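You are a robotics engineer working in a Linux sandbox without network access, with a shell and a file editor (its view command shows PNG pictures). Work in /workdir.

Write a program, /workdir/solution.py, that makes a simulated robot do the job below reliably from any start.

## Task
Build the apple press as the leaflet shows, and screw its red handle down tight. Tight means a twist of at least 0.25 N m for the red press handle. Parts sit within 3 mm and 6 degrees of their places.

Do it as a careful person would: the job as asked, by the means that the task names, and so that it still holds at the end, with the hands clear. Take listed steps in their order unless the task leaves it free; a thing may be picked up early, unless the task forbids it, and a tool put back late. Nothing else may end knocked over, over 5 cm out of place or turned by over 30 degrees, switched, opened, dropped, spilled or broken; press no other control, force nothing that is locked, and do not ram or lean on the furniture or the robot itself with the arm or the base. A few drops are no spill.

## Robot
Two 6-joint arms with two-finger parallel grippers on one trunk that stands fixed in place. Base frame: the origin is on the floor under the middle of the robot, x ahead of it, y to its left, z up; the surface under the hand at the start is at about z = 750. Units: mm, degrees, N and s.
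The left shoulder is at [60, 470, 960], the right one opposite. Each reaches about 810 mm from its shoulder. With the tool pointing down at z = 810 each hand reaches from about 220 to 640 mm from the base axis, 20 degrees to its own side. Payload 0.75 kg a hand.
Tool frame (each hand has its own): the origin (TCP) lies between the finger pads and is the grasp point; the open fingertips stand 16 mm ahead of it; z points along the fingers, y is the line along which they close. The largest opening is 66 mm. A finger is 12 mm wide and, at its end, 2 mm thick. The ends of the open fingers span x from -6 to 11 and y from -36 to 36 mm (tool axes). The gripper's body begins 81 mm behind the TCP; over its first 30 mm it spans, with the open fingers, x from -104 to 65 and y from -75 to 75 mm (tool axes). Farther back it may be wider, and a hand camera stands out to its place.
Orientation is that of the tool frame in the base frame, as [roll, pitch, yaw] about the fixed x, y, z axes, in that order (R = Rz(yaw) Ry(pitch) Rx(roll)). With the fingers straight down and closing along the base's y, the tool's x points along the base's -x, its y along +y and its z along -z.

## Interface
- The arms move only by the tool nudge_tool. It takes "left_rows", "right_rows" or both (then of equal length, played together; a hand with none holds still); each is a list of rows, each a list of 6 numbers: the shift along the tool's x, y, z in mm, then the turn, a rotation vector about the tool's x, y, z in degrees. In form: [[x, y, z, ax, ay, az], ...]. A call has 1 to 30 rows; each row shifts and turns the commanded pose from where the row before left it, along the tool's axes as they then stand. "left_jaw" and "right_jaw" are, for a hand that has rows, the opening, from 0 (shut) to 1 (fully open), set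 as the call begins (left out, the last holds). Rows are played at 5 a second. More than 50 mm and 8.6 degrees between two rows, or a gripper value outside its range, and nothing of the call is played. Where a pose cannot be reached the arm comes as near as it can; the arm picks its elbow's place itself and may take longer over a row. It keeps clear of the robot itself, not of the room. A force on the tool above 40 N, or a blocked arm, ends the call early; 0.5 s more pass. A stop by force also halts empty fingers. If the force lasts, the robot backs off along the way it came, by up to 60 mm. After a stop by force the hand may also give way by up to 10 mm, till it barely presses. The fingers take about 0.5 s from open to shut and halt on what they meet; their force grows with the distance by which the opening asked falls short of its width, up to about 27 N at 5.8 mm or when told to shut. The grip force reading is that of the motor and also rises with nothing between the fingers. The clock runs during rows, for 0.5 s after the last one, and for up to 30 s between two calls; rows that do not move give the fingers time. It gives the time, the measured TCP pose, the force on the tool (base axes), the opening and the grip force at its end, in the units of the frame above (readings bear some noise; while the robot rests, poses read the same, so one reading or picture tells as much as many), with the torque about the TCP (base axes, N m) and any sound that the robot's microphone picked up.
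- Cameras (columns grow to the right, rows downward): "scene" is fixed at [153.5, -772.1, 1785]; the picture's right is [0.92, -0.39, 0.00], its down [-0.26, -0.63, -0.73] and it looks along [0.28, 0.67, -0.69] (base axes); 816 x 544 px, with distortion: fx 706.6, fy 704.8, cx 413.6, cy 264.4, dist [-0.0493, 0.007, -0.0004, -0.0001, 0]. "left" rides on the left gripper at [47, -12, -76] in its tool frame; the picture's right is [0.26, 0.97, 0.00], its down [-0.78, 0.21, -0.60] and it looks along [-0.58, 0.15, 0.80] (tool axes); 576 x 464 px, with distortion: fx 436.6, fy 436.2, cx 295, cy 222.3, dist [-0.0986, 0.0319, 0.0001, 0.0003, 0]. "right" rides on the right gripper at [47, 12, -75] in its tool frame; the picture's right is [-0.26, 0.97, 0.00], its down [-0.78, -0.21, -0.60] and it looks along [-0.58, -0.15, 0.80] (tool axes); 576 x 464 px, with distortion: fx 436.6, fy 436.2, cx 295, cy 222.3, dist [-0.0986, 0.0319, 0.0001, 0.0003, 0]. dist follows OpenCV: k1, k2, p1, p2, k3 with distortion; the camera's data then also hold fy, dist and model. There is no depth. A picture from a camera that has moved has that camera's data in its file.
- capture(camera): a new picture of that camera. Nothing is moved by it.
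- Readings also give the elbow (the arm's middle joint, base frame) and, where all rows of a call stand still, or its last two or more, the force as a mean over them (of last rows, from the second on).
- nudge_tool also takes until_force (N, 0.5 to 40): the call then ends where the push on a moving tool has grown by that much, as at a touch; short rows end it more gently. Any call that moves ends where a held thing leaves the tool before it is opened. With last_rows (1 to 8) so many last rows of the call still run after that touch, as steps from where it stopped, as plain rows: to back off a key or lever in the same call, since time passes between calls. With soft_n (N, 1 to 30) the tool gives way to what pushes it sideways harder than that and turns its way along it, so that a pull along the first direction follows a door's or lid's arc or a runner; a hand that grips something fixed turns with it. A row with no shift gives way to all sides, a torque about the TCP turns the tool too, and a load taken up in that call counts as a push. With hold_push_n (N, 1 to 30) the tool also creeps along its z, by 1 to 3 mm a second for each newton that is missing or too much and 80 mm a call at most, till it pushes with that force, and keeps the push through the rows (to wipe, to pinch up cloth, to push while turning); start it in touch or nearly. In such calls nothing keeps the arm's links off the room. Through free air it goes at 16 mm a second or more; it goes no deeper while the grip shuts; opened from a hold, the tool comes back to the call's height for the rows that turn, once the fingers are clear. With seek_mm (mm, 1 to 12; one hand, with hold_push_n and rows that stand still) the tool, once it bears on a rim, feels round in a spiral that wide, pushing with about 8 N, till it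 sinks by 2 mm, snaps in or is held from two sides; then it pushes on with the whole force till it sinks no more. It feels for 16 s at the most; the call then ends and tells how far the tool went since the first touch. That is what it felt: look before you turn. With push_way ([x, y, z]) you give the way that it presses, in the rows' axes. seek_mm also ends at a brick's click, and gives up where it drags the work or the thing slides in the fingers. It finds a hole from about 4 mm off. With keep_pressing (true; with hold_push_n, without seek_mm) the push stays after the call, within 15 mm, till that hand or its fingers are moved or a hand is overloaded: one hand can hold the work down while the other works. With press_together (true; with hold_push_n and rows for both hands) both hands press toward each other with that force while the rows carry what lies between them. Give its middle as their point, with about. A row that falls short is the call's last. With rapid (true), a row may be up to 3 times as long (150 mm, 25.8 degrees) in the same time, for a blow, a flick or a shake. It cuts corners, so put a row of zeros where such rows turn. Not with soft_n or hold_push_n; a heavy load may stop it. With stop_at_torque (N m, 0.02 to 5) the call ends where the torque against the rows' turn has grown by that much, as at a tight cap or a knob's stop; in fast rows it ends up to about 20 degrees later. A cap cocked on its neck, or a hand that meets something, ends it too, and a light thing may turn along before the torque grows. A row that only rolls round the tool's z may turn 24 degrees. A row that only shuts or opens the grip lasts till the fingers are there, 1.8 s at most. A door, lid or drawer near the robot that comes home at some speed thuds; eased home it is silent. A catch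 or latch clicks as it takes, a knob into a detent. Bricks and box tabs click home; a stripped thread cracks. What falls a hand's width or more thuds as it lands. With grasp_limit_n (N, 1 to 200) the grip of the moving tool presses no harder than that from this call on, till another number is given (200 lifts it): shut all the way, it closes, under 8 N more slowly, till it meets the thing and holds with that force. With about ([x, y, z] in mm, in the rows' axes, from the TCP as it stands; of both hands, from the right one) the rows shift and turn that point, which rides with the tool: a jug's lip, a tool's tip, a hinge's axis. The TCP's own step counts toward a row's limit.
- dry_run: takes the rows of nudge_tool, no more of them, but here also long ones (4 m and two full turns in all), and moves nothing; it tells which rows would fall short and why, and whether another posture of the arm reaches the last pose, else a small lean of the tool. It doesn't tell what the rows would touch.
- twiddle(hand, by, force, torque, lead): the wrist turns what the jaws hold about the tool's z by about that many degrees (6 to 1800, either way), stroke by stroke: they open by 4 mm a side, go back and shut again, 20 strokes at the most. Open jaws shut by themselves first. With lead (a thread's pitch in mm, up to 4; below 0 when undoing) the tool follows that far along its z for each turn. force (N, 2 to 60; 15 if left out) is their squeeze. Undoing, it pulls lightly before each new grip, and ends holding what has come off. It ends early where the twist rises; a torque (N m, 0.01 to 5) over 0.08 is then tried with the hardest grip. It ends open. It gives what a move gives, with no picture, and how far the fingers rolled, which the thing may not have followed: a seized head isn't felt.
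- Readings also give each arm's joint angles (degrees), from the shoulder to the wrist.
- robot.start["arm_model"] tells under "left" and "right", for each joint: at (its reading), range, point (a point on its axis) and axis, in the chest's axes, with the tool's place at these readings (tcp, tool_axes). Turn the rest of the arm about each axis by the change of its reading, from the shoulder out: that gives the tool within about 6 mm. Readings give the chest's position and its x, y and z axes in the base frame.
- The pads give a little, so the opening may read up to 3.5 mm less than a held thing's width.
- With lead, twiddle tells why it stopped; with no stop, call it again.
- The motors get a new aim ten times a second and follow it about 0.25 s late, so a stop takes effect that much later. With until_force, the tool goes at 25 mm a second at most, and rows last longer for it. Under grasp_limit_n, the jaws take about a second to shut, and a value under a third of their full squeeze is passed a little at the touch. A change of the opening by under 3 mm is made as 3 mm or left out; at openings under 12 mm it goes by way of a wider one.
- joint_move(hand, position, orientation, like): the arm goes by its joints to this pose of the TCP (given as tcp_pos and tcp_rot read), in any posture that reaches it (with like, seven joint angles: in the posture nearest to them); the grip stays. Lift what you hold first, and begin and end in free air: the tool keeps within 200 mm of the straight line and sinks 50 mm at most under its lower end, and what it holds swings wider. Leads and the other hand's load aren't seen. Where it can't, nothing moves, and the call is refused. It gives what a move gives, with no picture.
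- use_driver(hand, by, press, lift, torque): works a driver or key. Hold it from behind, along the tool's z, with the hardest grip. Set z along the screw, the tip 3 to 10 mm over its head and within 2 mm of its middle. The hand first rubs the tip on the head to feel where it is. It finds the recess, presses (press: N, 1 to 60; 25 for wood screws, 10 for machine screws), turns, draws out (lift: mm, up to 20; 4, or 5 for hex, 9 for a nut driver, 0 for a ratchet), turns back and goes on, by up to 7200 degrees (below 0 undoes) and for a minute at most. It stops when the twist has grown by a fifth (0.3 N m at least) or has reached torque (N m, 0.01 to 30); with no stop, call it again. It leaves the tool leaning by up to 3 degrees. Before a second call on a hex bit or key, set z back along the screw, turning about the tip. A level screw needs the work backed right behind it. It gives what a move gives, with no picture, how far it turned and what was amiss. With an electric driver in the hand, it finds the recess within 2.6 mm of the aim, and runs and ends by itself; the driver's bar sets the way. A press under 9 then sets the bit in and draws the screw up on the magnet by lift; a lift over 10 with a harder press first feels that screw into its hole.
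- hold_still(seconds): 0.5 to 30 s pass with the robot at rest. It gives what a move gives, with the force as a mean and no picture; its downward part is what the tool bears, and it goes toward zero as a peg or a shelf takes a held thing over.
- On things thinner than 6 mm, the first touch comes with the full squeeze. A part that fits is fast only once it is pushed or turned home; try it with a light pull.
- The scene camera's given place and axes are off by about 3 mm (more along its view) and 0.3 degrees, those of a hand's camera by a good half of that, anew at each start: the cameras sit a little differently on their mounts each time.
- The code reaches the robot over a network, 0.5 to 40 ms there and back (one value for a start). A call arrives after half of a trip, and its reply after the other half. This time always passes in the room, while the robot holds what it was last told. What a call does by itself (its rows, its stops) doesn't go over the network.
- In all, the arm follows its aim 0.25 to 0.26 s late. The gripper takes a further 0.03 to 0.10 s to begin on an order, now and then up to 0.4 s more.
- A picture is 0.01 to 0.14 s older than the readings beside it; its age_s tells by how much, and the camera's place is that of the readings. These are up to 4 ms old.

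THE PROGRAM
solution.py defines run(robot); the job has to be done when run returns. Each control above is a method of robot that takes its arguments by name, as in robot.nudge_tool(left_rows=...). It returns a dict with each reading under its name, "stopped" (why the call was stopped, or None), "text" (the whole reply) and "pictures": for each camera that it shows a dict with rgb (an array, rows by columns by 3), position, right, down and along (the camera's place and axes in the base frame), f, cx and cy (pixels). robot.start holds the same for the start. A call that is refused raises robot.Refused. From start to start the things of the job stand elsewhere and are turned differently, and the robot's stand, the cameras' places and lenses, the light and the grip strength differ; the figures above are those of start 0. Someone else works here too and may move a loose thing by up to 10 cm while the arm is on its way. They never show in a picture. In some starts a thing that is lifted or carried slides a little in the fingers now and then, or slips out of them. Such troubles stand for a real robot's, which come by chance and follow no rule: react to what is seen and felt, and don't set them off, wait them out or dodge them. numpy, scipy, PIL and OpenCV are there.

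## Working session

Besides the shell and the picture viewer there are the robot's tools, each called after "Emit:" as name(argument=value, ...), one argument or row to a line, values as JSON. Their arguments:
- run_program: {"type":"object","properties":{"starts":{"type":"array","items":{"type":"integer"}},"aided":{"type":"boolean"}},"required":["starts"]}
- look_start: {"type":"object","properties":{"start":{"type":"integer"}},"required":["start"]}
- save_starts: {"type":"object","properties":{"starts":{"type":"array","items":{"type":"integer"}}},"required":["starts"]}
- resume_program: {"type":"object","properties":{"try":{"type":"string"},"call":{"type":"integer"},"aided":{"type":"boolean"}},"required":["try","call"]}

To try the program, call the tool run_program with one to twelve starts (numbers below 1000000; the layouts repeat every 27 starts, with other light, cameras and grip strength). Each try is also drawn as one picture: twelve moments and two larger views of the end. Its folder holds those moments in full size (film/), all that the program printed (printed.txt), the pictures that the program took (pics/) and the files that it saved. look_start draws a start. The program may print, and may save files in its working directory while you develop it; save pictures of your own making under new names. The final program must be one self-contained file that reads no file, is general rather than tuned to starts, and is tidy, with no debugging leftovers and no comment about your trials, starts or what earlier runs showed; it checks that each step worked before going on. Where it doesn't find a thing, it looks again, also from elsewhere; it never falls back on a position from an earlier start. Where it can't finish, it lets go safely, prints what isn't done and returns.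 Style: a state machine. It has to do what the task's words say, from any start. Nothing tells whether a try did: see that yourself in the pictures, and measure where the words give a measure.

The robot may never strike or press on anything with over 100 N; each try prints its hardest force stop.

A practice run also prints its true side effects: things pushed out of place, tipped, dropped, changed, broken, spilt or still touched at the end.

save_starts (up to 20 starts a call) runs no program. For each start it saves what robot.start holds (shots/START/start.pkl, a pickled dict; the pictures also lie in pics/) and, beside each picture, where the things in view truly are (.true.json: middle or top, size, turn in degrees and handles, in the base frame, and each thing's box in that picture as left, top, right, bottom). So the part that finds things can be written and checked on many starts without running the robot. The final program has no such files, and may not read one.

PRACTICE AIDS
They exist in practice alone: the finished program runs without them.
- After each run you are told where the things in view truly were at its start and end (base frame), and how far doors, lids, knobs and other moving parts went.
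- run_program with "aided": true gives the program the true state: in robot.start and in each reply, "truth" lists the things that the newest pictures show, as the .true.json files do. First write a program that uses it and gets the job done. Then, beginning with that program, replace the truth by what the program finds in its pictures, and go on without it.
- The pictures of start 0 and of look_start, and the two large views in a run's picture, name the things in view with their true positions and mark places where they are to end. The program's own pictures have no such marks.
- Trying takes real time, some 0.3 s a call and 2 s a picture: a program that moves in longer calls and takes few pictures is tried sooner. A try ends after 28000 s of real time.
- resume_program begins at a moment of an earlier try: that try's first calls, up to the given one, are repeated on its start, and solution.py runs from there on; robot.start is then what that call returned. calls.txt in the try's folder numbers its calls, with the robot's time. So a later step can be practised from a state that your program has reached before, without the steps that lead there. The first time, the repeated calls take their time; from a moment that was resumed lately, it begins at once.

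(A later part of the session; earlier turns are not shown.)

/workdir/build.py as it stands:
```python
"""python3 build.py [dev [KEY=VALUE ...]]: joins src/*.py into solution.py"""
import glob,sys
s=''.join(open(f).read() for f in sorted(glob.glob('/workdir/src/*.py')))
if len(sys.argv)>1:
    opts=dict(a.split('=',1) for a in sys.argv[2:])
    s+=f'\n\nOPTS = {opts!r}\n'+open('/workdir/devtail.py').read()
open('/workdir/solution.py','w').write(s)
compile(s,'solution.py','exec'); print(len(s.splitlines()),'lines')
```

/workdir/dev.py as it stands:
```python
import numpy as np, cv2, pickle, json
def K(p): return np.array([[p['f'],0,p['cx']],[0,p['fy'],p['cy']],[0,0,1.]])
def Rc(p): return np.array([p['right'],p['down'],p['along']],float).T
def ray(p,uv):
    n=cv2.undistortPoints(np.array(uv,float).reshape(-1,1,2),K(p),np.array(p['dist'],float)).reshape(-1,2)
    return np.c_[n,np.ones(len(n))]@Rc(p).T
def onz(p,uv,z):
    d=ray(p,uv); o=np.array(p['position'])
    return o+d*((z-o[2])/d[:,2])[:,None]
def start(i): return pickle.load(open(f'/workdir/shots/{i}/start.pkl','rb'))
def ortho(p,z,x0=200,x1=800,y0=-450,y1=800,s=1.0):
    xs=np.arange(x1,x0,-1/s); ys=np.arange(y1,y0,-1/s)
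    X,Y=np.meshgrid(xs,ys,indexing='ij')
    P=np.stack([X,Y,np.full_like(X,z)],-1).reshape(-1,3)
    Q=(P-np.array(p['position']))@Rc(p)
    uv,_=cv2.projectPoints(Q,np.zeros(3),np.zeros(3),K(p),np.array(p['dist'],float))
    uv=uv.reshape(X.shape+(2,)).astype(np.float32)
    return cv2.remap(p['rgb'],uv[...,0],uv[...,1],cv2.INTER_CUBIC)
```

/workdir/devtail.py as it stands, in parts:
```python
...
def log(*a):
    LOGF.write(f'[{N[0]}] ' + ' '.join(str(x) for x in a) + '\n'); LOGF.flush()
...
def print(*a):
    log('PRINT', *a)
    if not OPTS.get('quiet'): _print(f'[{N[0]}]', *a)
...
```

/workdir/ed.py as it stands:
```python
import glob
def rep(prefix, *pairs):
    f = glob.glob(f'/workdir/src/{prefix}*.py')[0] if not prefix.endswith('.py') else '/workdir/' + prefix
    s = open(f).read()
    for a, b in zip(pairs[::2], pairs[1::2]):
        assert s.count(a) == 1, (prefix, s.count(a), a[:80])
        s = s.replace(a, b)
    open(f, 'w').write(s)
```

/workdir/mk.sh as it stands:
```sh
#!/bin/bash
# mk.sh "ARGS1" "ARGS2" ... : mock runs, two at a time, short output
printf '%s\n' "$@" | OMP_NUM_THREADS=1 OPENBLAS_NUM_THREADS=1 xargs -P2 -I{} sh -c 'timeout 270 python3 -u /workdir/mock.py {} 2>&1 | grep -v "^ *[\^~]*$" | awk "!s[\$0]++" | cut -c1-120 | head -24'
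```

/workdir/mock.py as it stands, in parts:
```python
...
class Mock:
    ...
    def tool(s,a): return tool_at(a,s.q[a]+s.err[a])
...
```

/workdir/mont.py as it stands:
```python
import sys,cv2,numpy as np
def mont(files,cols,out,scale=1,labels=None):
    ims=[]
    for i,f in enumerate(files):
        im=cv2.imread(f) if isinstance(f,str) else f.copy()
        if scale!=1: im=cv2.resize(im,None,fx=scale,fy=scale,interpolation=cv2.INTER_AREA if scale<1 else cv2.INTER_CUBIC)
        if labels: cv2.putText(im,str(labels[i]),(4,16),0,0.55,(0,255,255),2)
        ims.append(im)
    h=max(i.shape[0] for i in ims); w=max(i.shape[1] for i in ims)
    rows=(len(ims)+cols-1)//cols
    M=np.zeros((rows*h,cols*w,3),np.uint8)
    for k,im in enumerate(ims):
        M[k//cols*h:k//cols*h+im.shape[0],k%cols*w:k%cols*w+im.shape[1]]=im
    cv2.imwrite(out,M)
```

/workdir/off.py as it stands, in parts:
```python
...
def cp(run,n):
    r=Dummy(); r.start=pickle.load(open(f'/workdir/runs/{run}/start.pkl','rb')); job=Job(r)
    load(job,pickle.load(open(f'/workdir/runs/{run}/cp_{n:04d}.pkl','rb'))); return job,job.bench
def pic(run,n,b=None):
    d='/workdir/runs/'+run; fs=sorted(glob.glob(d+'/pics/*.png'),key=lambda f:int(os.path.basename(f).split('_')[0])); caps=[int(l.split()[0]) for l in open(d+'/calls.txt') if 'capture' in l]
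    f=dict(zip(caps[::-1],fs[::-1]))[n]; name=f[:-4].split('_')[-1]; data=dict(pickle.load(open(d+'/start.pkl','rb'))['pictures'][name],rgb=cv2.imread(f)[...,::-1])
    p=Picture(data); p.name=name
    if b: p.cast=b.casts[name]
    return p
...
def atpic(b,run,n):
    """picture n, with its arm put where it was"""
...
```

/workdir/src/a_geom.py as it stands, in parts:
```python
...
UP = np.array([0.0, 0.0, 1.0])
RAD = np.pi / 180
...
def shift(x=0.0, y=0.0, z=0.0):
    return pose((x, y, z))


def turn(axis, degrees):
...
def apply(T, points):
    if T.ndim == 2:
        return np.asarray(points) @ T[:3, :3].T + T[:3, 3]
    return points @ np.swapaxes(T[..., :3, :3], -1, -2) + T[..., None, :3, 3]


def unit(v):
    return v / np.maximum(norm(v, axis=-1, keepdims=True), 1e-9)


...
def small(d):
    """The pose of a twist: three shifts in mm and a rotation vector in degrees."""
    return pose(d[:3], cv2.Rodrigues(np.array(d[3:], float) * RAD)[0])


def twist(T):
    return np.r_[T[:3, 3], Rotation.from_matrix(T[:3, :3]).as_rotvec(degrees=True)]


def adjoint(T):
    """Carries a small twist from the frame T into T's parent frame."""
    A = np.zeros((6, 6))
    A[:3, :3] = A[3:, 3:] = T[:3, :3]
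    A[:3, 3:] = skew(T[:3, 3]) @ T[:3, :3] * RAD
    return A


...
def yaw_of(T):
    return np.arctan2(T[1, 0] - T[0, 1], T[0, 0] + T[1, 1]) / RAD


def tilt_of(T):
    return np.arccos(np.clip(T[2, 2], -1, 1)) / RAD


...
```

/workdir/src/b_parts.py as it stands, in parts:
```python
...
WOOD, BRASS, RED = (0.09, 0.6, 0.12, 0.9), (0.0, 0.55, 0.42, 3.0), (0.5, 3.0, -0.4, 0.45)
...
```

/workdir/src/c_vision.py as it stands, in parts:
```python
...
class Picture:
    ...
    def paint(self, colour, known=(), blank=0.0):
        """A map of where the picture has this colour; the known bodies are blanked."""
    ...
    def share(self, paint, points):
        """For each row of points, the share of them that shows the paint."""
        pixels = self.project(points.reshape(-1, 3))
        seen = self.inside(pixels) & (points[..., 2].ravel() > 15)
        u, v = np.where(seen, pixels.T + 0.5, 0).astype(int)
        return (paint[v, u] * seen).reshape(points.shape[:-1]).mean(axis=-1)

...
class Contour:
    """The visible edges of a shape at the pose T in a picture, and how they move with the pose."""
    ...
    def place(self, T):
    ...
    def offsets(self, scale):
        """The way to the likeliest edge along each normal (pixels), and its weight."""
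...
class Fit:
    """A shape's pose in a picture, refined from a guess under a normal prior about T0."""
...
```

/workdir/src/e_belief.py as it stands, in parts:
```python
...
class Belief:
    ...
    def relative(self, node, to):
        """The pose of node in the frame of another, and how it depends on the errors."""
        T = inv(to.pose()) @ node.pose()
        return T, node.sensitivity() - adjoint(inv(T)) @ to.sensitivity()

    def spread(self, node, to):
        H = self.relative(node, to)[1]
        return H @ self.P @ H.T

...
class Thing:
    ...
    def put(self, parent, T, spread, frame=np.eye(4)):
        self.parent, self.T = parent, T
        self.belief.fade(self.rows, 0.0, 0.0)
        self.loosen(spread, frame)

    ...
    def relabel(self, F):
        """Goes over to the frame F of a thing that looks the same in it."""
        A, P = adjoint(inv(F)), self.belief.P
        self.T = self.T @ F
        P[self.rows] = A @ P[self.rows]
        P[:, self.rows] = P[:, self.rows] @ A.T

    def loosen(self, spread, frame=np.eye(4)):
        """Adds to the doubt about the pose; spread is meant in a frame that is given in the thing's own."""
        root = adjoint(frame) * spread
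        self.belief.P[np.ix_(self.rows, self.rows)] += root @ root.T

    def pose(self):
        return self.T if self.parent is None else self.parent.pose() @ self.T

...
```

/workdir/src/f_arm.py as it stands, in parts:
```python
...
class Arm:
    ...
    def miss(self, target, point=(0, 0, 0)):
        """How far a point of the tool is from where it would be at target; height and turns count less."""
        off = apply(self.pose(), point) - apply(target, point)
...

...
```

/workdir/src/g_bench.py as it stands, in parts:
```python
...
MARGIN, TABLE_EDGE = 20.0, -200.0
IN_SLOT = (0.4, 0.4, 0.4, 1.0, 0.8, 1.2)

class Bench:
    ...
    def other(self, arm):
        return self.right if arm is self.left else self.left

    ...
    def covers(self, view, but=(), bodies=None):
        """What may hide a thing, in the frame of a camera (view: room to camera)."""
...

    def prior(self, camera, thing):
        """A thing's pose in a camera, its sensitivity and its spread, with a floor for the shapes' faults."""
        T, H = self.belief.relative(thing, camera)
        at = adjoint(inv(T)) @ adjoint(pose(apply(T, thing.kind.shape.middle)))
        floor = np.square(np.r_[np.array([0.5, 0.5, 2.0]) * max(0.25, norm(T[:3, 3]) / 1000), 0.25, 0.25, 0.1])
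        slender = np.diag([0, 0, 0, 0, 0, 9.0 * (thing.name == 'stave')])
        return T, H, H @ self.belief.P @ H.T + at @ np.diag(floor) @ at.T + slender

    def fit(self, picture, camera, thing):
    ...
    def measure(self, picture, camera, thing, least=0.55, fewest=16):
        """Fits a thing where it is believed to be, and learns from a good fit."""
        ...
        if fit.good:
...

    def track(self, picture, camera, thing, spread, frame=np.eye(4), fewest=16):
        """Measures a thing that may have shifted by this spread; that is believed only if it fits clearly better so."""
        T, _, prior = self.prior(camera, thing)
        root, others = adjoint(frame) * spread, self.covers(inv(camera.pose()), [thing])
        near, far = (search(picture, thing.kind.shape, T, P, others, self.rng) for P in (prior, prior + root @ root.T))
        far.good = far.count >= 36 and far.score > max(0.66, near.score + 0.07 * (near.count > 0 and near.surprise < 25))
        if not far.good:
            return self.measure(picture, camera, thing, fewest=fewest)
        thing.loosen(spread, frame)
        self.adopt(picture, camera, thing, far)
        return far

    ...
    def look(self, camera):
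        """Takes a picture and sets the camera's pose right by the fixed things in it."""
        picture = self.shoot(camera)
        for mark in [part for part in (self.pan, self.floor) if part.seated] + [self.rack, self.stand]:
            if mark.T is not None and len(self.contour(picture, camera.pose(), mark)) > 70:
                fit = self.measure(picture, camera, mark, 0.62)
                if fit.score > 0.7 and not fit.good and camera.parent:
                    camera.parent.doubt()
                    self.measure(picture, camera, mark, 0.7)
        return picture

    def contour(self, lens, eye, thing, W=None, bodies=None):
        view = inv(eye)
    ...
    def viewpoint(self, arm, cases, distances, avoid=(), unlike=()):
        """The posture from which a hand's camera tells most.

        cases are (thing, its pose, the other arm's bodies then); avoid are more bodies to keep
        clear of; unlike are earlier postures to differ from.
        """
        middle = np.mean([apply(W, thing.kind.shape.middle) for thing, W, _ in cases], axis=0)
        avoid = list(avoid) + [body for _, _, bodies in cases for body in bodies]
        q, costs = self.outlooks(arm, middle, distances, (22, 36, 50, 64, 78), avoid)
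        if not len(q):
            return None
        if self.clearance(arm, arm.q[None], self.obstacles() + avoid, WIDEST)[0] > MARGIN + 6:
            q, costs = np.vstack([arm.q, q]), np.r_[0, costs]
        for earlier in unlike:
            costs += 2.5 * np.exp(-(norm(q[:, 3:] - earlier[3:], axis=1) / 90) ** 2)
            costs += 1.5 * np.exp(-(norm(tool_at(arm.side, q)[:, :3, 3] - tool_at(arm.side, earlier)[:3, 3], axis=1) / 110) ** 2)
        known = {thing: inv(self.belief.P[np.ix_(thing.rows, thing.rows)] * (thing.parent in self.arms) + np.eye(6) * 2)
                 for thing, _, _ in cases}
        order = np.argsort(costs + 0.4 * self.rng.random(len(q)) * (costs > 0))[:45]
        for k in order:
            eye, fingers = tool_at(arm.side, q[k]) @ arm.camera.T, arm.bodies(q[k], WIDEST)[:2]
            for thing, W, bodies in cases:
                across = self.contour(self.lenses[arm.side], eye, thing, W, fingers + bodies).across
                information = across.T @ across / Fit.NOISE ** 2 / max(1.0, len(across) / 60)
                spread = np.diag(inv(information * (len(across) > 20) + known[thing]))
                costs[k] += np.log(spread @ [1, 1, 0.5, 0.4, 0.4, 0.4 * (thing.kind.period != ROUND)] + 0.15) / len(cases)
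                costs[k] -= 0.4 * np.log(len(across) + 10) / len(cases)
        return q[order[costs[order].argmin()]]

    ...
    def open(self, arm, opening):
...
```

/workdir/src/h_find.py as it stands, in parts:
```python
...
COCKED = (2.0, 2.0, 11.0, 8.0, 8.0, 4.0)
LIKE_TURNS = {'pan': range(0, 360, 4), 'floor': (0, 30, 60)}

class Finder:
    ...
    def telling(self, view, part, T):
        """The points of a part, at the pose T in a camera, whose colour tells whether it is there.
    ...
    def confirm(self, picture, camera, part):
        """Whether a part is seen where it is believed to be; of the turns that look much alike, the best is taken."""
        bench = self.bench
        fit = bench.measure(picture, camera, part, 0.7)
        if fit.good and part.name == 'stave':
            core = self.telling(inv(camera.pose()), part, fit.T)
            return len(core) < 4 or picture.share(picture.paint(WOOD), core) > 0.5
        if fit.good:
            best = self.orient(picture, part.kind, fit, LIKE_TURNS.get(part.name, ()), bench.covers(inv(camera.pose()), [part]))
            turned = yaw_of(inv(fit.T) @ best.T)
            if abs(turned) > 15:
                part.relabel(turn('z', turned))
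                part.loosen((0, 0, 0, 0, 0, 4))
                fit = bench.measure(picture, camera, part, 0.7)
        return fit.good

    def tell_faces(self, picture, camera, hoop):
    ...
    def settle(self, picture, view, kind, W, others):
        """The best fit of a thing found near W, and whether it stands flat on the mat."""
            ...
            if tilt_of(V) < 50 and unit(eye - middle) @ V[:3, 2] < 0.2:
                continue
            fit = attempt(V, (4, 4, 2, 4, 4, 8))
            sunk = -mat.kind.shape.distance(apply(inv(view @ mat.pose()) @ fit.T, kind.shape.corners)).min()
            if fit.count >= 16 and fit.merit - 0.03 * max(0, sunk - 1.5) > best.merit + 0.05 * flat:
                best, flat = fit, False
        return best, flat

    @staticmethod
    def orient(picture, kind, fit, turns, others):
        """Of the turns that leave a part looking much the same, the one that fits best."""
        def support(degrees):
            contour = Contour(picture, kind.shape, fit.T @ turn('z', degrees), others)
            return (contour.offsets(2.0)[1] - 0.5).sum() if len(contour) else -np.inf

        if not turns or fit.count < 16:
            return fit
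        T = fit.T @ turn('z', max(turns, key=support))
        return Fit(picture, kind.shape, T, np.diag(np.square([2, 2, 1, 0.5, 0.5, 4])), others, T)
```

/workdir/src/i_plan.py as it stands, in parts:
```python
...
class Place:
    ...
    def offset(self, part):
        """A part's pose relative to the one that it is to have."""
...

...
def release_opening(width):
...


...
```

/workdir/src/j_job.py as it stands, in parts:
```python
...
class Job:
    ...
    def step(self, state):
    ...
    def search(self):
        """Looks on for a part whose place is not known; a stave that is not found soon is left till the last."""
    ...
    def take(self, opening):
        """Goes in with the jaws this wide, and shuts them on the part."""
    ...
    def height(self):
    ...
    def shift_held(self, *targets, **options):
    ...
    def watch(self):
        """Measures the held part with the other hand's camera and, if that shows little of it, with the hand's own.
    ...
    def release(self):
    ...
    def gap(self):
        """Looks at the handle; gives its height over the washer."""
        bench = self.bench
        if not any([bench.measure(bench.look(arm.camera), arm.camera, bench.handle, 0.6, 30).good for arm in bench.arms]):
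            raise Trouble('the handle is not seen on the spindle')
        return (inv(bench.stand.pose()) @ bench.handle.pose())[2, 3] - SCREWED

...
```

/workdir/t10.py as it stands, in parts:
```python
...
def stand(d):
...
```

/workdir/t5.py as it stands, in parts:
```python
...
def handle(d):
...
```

View /workdir/v/a.png

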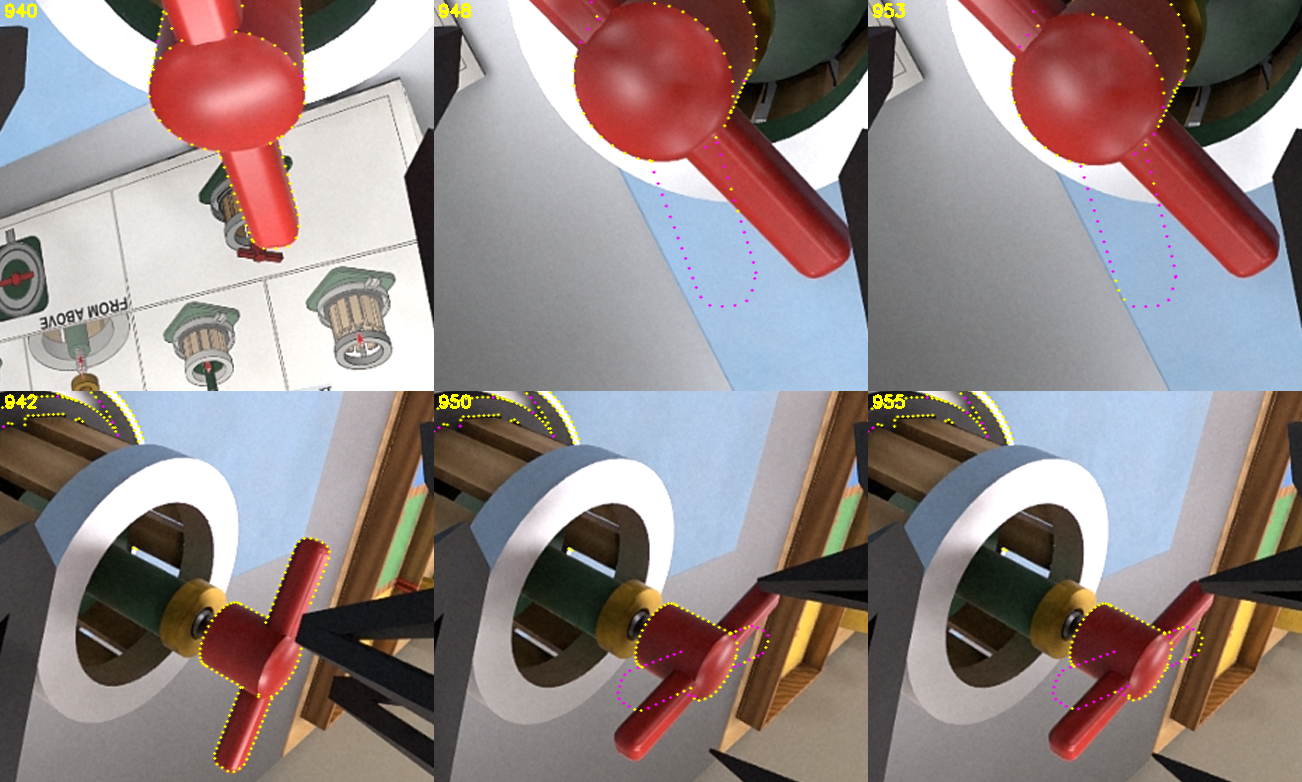

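```bash
cd /workdir && PYTHONPATH=/workdir python3 - <<'E'
from ed import rep
rep('g_', '''    def prior(self, camera, thing):
        """A thing's pose in a camera, its sensitivity and its spread, with a floor for the shapes' faults."""
        T, H = self.belief.relative(thing, camera)
        at = adjoint(inv(T)) @ adjoint(pose(apply(T, thing.kind.shape.middle)))
        floor = np.square(np.r_[np.array([0.5, 0.5, 2.0]) * max(0.25, norm(T[:3, 3]) / 1000), 0.25, 0.25, 0.1])
        slender = np.diag([0, 0, 0, 0, 0, 9.0 * (thing.name == 'stave')])
        return T, H, H @ self.belief.P @ H.T + at @ np.diag(floor) @ at.T + slender
''','''    @staticmethod
    def faults(thing, T):
        """The spread of even the best fit of a thing at the pose T in a camera; a thin thing shows its distance poorly."""
        middle, thin = apply(T, thing.kind.shape.middle), thing.name == 'stave'
        sight = pose(middle) @ small(np.r_[0, 0, 0, np.cross(UP, unit(middle)) / RAD])
        depth, tilt = (10.0, 1.5) if thin else (2.0, 0.25)
        root = adjoint(inv(T) @ sight) * np.r_[np.array([0.5, 0.5, depth]) * max(0.25, norm(middle) / 1000), tilt, tilt, 0.1]
        return root @ root.T + np.diag([0, 0, 0, 0, 0, 9.0 * thin])

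    def prior(self, camera, thing):
        """A thing's pose in a camera, its sensitivity and its spread."""
        T, H = self.belief.relative(thing, camera)
        return T, H, H @ self.belief.P @ H.T + self.faults(thing, T)
''',
'''    def track(self, picture, camera, thing, spread, frame=np.eye(4), fewest=16):
        """Measures a thing that may have shifted by this spread; that is believed only if it fits clearly better so."""
''','''    def track(self, picture, camera, thing, spread, frame=np.eye(4), fewest=16, bearer=None):
        """Measures a thing that may have shifted by this spread, alone or with its bearer.

        The shift is believed only if the thing fits clearly better so.
        """
''',
'''        thing.loosen(spread, frame)
''','''        (bearer or thing).loosen(spread, frame)
''',
'''                    self.measure(picture, camera, mark, 0.7)
''','''                    self.measure(picture, camera, mark, 0.7)
                elif fit.score < 0.5:
                    self.track(picture, camera, mark, PUSHED, bearer=self.rack if mark is self.rack else self.stand)
''',
'''IN_SLOT = (0.4, 0.4, 0.4, 1.0, 0.8, 1.2)''','''IN_SLOT, PUSHED = (0.4, 0.4, 0.4, 1.0, 0.8, 1.2), (7.0, 7.0, 0.0, 0.0, 0.0, 3.5)''',
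'''                information = across.T @ across / Fit.NOISE ** 2 / max(1.0, len(across) / 60)
''','''                information = across.T @ across / Fit.NOISE ** 2 / max(1.0, len(across) / 60)
                information = information @ inv(np.eye(6) + self.faults(thing, inv(eye) @ W) @ information)
''')
rep('h_', '''        bench = self.bench
        fit = bench.measure(picture, camera, part, 0.7)
        if fit.good and part.name == 'stave':
            core = self.telling(inv(camera.pose()), part, fit.T)
            return len(core) < 4 or picture.share(picture.paint(WOOD), core) > 0.5
        if fit.good:
            best = self.orient(picture, part.kind, fit, LIKE_TURNS.get(part.name, ()), bench.covers(inv(camera.pose()), [part]))
            turned = yaw_of(inv(fit.T) @ best.T)
            if abs(turned) > 15:
                part.relabel(turn('z', turned))
                part.loosen((0, 0, 0, 0, 0, 4))
                fit = bench.measure(picture, camera, part, 0.7)
        return fit.good
''','''        bench = self.bench
        if part.name in LIKE_TURNS:
            fit = bench.fit(picture, camera, part)
            best = self.orient(picture, part.kind, fit, LIKE_TURNS[part.name], bench.covers(inv(camera.pose()), [part]))
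            turned = yaw_of(inv(fit.T) @ best.T)
            if abs(turned) > 12 and best.score > max(0.7, fit.score):
                part.relabel(turn('z', turned))
                part.loosen((0, 0, 0, 0, 0, 6))
        fit = bench.measure(picture, camera, part, 0.7)
        if fit.good and part.name == 'stave':
            core = self.telling(inv(camera.pose()), part, fit.T)
            return len(core) < 4 or picture.share(picture.paint(WOOD), core) > 0.5
        return fit.good
''',
"""'floor': (0, 30, 60)}""","""'floor': (0, 30, 60), 'handle': range(0, 180, 6)}""")
rep('j_','''        if not any([bench.measure(bench.look(arm.camera), arm.camera, bench.handle, 0.6, 30).good for arm in bench.arms]):''',
'''        if not any([self.finder.confirm(bench.look(arm.camera), arm.camera, bench.handle) for arm in bench.arms]):''')
E
sed -n '/^class Thing/,$p' src/e_belief.py
python3 - <<'E'
import glob,re
import numpy as np
v=[]
for f in glob.glob('/workdir/runs/02[358]*/log.txt'):
    t=open(f).read()
    if '== stroke' not in t: continue
    for blk in re.split(r'== stroke|== finish',t)[1:]:
        s=[float(x) for x in re.findall(r'see . handle n\d+ s([\d.]+)',blk)[:2]]
        if s: v.append((max(s),min(s),f[14:26]))
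v.sort(); print(len(v),v[:12])
E
```

```text
class Thing:
    """A part or a camera. Its pose T is given in its parent: a thing, an arm or, if None, the room."""

    def __init__(self, belief, name):
        self.belief, self.name, self.kind = belief, name, KINDS.get(name)
        self.parent, self.T, self.seated, self.near = None, None, False, None
        self.rows = belief.add(self, np.zeros(6))

    def put(self, parent, T, spread, frame=np.eye(4)):
        self.parent, self.T = parent, T
        self.belief.fade(self.rows, 0.0, 0.0)
        self.loosen(spread, frame)

    def lose(self):
        """Forgets the pose, but for the place where the thing was last believed to be."""
        self.near = self.pose()[:3, 3]
        self.parent = self.T = None

    def relabel(self, F):
        """Goes over to the frame F of a thing that looks the same in it."""
        A, P = adjoint(inv(F)), self.belief.P
        self.T = self.T @ F
        P[self.rows] = A @ P[self.rows]
        P[:, self.rows] = P[:, self.rows] @ A.T

    def loosen(self, spread, frame=np.eye(4)):
        """Adds to the doubt about the pose; spread is meant in a frame that is given in the thing's own."""
        root = adjoint(frame) * spread
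        self.belief.P[np.ix_(self.rows, self.rows)] += root @ root.T

    def pose(self):
        return self.T if self.parent is None else self.parent.pose() @ self.T

    def sensitivity(self):
        if self.parent is None:
            H = np.zeros((6, len(self.belief.P)))
        else:
            H = adjoint(inv(self.T)) @ self.parent.sensitivity()
        H[:, self.rows] += np.eye(6)
        return H

    def correct(self, change):
        if self.T is not None:
            self.T = self.T @ small(change)
371 [(0.5, 0.5, '025_start87/'), (0.59, 0.56, '028_start98/'), (0.61, 0.54, '028_start98/'), (0.77, 0.77, '025_start87/'), (0.83, 0.82, '025_start79/'), (0.83, 0.83, '025_start79/'), (0.84, 0.83, '025_start79/'), (0.84, 0.84, '028_start94/'), (0.85, 0.6, '028_start96/'), (0.85, 0.83, '025_start79/'), (0.85, 0.83, '025_start79/'), (0.85, 0.84, '025_start79/')]
```

```bash
cd /workdir && ls runs/028_start95/cp_* | head -5; ls runs/028_start98/cp_* | tail -3; cat > /tmp/t1.py <<'E'
exec(open('/workdir/off.py').read())
run='028_start95'
job,b=cp(run,113)
p=pic(run,113,b); cam=b.left.camera
print(b.stand.pose()[:3,3],yaw_of(b.stand.pose()))
f=b.track(p,cam,b.stand,PUSHED,bearer=b.stand); print(f.good,b.stand.pose()[:3,3],yaw_of(b.stand.pose()))
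run='028_start98'
n=max(int(f[-8:-4]) for f in glob.glob(f'/workdir/runs/{run}/cp_*.pkl'))
job,b=cp(run,n)
for k in (948,950):
    p,cam=atpic(b,run,k)
    if k==948: b.handle.put(b.stand,shift(z=165.6)@turn('z',-99),(0.3,0.3,0.6,1,1,8))
    print(job.finder.confirm(p,cam,b.handle), yaw_of(b.handle.T), b.handle.T[2,3])
E
python3 /tmp/t1.py 2>&1 | cut -c1-150
cat > hk_pan.py <<'E'
rng=np.random.default_rng(int(abs(robot.start['left_tcp_pos'][0]*1000)))
state=job.survey
def until(state):
    while not (state==job.lower and job.height()<60 and job.move.place.final): state=job.step(state)
until(state)
for k in range(7):
    m=job.move; arm=m.arm; part=job.part
    off=small(np.r_[rng.normal(0,1.2,2),0,0,0,rng.normal(0,1.2)])
    mode='ABC'[(k+int(rng.integers(3)*0)+int(abs(robot.start['left_tcp_pos'][1])))%3]
    arm.settle(job.tool(36.3,off),within=0.9,point=part.T[:3,3])
    H={'A':27,'B':20,'C':14}[mode]
    job.shift_held(job.tool(H,off),free=False)
    pry=arm.opening-m.width; F=np.round(robot.last['left_wrist_force']); miss=twist(m.place.offset(part))
    if mode=='C':
        job.shift_held(job.tool(23 if pry>0.5 else 0,off),free=False)
    pry2=arm.opening-m.width
    job.release()
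    o=b.other(arm)
    good=b.track(b.look(o.camera),o.camera,part,COCKED).good
    res=twist(m.place.offset(part))
    print('TRIAL',mode,'lean',round(180-tilt_of(m.grasp)),'at',miss[[0,1,2,5]].round(1),'F',F,f'pry {pry:.1f} {pry2:.1f}','->',good,res[2:].round(1))
    if k==6: break
    job.take(release_opening(m.width+6))
    job.shift_held(shift(z=42-job.height())@arm.pose())
    job.watch()
E
python3 build.py dev hook=hk_pan.py && grep -n "hook" mock.py | head -3
```

```text
runs/028_start95/cp_0049.pkl
runs/028_start95/cp_0113.pkl
runs/028_start95/cp_0115.pkl
runs/028_start95/cp_0175.pkl
runs/028_start95/cp_0227.pkl
runs/028_start98/cp_0877.pkl
runs/028_start98/cp_0907.pkl
runs/028_start98/cp_0933.pkl
[536.99 179.44 759.  ] 0.12033674121642261
[0]   see l stand n128 s0.33 u6 d236 BAD off [-0.1  0.   1.3  0.  -0.2  0.2] sd [0.9 0.7 0.6 0.3 0.3 0.3]
False [536.99 179.44 759.  ] 0.12033674121642261
[0]   see l pan n17 s0.97 u0 d266 OK off [ 0.8  0.3 -1.3 -0.1 -0.2 -0. ] sd [3.3 3.5 3.8 0.5 0.5 0.4]
[0]   see l floor nothing
[0]   see l rack nothing
[0]   see l stand n9 s0.88 u2 d296 BAD off [ 0.3 -0.6  0.  -0.2 -0.1  0. ] sd [0.6 1.  2.7 0.4 0.3 0.4]
[0]   see l handle n100 s0.56 u1 d134 BAD off [-0.2  0.2  1.3 -0.1 -0.2  3.2] sd [0.8 0.5 2.8 1.1 1.1 8. ]
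False -99.0 165.6
[0]   see r pan n174 s0.93 u1 d330 OK off [ 0.3  0.1  0.4 -0.2 -0.  -0.1] sd [4.1 3.1 4.7 0.4 0.5 0.5]
[0]   see r floor n105 s0.78 u2 d327 OK off [-0.3 -0.3  0.  -0.  -0.1 -0.1] sd [0.4 0.7 0.9 0.3 0.3 0.2]
[0]   see r rack nothing
[0]   see r stand n52 s0.80 u5 d355 OK off [ 1.1  1.1 -0.7  0.2 -0.3 -0.1] sd [0.5 0.7 0.7 0.3 0.2 0.2]
[0]   see r handle n107 s0.92 u2 d249 OK off [-0.3  0.1  0.8  0.1 -0.2 -0.2] sd [ 0.5  0.6  0.8  1.   1.  10. ]
True -68.31742050705245 166.20878160847874
2699 lines
```

```bash
cd /workdir && cat > /tmp/t1.py <<'E'
exec(open('/workdir/off.py').read())
run='028_start95'
for n in (113,175,227):
    job,b=cp(run,n)
    p=pic(run,n,b); cam=getattr(b,p.name).camera
    T,_,prior=b.prior(cam,b.stand); root=np.diag(PUSHED); others=b.covers(inv(cam.pose()),[b.stand])
    for k in range(3):
        f=search(p,b.stand.kind.shape,T,prior+root@root.T,others,b.rng); print(n,p.name,f.count,round(f.score,2),f.off.round(1))
run='028_start98'
job,b=cp(run,933)
p,cam=atpic(b,run,948)
b.handle.put(b.stand,shift(z=165.6)@turn('z',-99),(0.3,0.3,0.6,1,1,8))
fit=b.fit(p,cam,b.handle); others=b.covers(inv(cam.pose()),[b.handle])
for d in range(0,180,6):
    c=Contour(p,b.handle.kind.shape,fit.T@turn('z',d),others); print(d,len(c),round((c.offsets(2.0)[1]-.5).sum()),end=' | ')
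best=job.finder.orient(p,b.handle.kind,fit,LIKE_TURNS['handle'],others); print(best.score,yaw_of(inv(fit.T)@best.T))
E
python3 /tmp/t1.py 2>&1 | grep -v "see" | cut -c1-550; python3 show.py 028_start95 89 103 119 175 227 cols=3 scale=0.8 >/dev/null
```

```text
113 left 125 0.62 [-6.2  3.7  0.6 -0.3 -0.  -2.7]
113 left 125 0.61 [-6.1  3.7  0.6 -0.3  0.  -2.7]
113 left 106 0.56 [-6.3  3.7  0.1 -0.4 -0.  -2.6]
175 left 100 0.84 [-6.3  4.3  0.3  0.  -0.2 -2.9]
175 left 100 0.84 [-6.3  4.3  0.3  0.  -0.1 -2.9]
175 left 100 0.84 [-6.3  4.3  0.3  0.  -0.1 -2.9]
227 left 118 0.59 [-6.7  3.8  1.2 -0.   0.6 -2.5]
227 left 92 0.53 [-6.   3.3 -0.6 -0.1  0.3 -2.6]
227 left 92 0.52 [-6.   3.3 -0.5 -0.1  0.3 -2.6]
0 98 12 | 6 100 10 | 12 100 15 | 18 104 16 | 24 109 22 | 30 115 22 | 36 108 18 | 42 110 18 | 48 113 19 | 54 110 15 | 60 108 12 | 66 106 7 | 72 104 8 | 78 109 4 | 84 110 3 | 90 114 7 | 96 115 3 | 102 121 1 | 108 119 -1 | 114 114 2 | 120 111 5 | 126 107 5 | 132 106 8 | 138 103 5 | 144 102 6 | 150 100 6 | 156 99 6 | 162 97 7 | 168 97 7 | 174 96 7 | 0.6346765525104295 24.112665381755185
```

```bash
cd /workdir && PYTHONPATH=/workdir python3 - <<'E'
from ed import rep
rep('h_','best.score > max(0.7, fit.score)','best.score > fit.score')
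E
python3 build.py dev hook=hk_pan.py quiet=1 && sed -n 1,30p mock.py | cut -c1-200
```

```text
2699 lines
"""mock.py LAYOUT [skip=N] [slip=NAME:K] [move=NAME] : kinematic stand-in for the simulator, to shake out logic errors. Logs to /tmp/mock_LAYOUT/"""
import sys,os,json,pickle,glob,cv2,numpy as np
from dev import start as load_start
I=int(sys.argv[1]); O=dict(a.split('=',1) for a in sys.argv[2:])
S0=load_start(I); TR=json.load(open(f'/workdir/shots/{I}/pics/000_scene.true.json'))['things']
for f in sorted(glob.glob('/workdir/src/*.py')): exec(compile(open(f).read(),f,'exec'))
OPTS=O; exec(compile(open('/workdir/devtail.py').read(),'devtail','exec'))
D=f'/tmp/mock_{I}{O.get("tag","")}'; os.system(f'rm -rf {D}; mkdir -p {D}'); os.chdir(D)
COL=dict(mat=(135,159,181),rack=(118,142,165),stand=(45,75,50),pan=(170,170,170),floor=(45,45,45),stave=(190,145,90),hoop=(215,215,215),piston=(50,90,55),washer=(210,160,30),handle=(200,45,45),arm=(35
class Mock:
    class Refused(Exception): pass
    def __init__(s):
        s.rng=np.random.default_rng(int(O.get('seed',I))); st=np.array([t['centre'] for t in TR if t['name']=='beech stave']); x,y=st[:,0].min()+170,st[:,1].max()+153
        s.stand=shift(x,y,762); s.rack=shift(x-142.5,y-265.5,762)
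        s.W=[['mat',shift(x-48,y-5,762)],['stand',s.stand],['rack',s.rack]]+[['stave',s.rack@T] for T in HOLES]
        dflt=dict(washer=shift(x-170,y+10,762),handle=shift(x-170,y+120,762)@turn('z',I*40),pan=shift(x+40,y+260,762),floor=shift(x-130,y+330,762),hoop=shift(x+30,y-200,762),piston=shift(x,y-350,762))
        for n in dflt:
            t=[t for t in TR if n in t['name'] and n not in('washer','handle')]
            s.W.append([n,shift(*t[0]['centre'][:2],762)@turn('z',t[0]['yaw']-90*(n=='pan'))@shift(-14*(n=='pan')) if t else dflt[n]])
        s.order={a:np.delete(S0[a+'_joint angles'],2)*SIGNS[a] for a in SHOULDERS}; s.q=dict(s.order); s.w={a:66. for a in SHOULDERS}; s.held={}; s.t=0; s.tq=0; s.count={}
        s.err={a:s.rng.normal(0,1,6)*[.4,.4,.5,1,.8,3] for a in SHOULDERS}; s.ways={a:np.zeros(6) for a in SHOULDERS}; s.lag=Lag(); s.slip=None; s.n=0
        s.rays={c:Picture(d).rays(np.stack(np.meshgrid(np.arange(d['rgb'].shape[1]),np.arange(d['rgb'].shape[0])),-1).reshape(-1,2)).reshape(d['rgb'].shape[:2]+(3,)).astype(np.float32) for c,d in S0['
        s.lens={c:Picture(d) for c,d in S0['pictures'].items()}; s.start=dict(s.reply(),pictures=S0['pictures'])
    def tool(s,a): return tool_at(a,s.q[a]+s.err[a])
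    def reply(s,stopped=None):
        r=dict(t=round(s.t,1),stopped=stopped,text='')
        for a in SHOULDERS:
            T=tool_at(a,s.q[a]); r.update({a+'_joint angles':np.insert(s.q[a]*SIGNS[a],2,0),a+'_tcp_pos':T[:3,3],a+'_tcp_rot':Rotation.from_matrix(T[:3,:3]).as_euler('xyz',degrees=True),a+'_gripper_wi
        return r
    def go(s,a,q):
```

```bash
cd /workdir && ./mk.sh "3 hook=hk_pan.py" | tail -9 | cut -c1-120
```

```text
mock 3 {'hook': 'hk_pan.py'}
[70] TRIAL C lean 32 at [-2.6  1.7 14.  -0.7] F [0. 0. 0.] pry 0.0 0.0 -> True [-0.1  0.   0.1  0.4]
[83] TRIAL A lean 32 at [ 1.  -0.  26.9 -0.3] F [0. 0. 0.] pry 0.0 0.0 -> True [-0.1  0.   0.1  0.4]
[96] TRIAL B lean 32 at [-1.1  0.7 19.9  0.5] F [0. 0. 0.] pry 0.0 0.0 -> True [-0.1  0.   0.1  0.4]
[110] TRIAL C lean 32 at [ 2.1 -1.  14.   1.9] F [0. 0. 0.] pry 0.0 0.0 -> True [-30.    0.1  -0.    1.8]
[123] TRIAL A lean 32 at [-1.8 -0.3 26.9  0.8] F [0. 0. 0.] pry 0.0 0.0 -> True [-0.   0.   0.1  0.4]
[136] TRIAL B lean 32 at [ 1.8 -1.2 19.9  1.9] F [0. 0. 0.] pry 0.0 0.0 -> True [-30.    0.1   0.    1.2]
[150] TRIAL C lean 32 at [-0.2  1.5 13.8  2.1] F [0. 0. 0.] pry 0.0 0.0 -> True [-0.   0.   0.   0.4]
seated 0 troubles 0 real 68 cpu 66
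```

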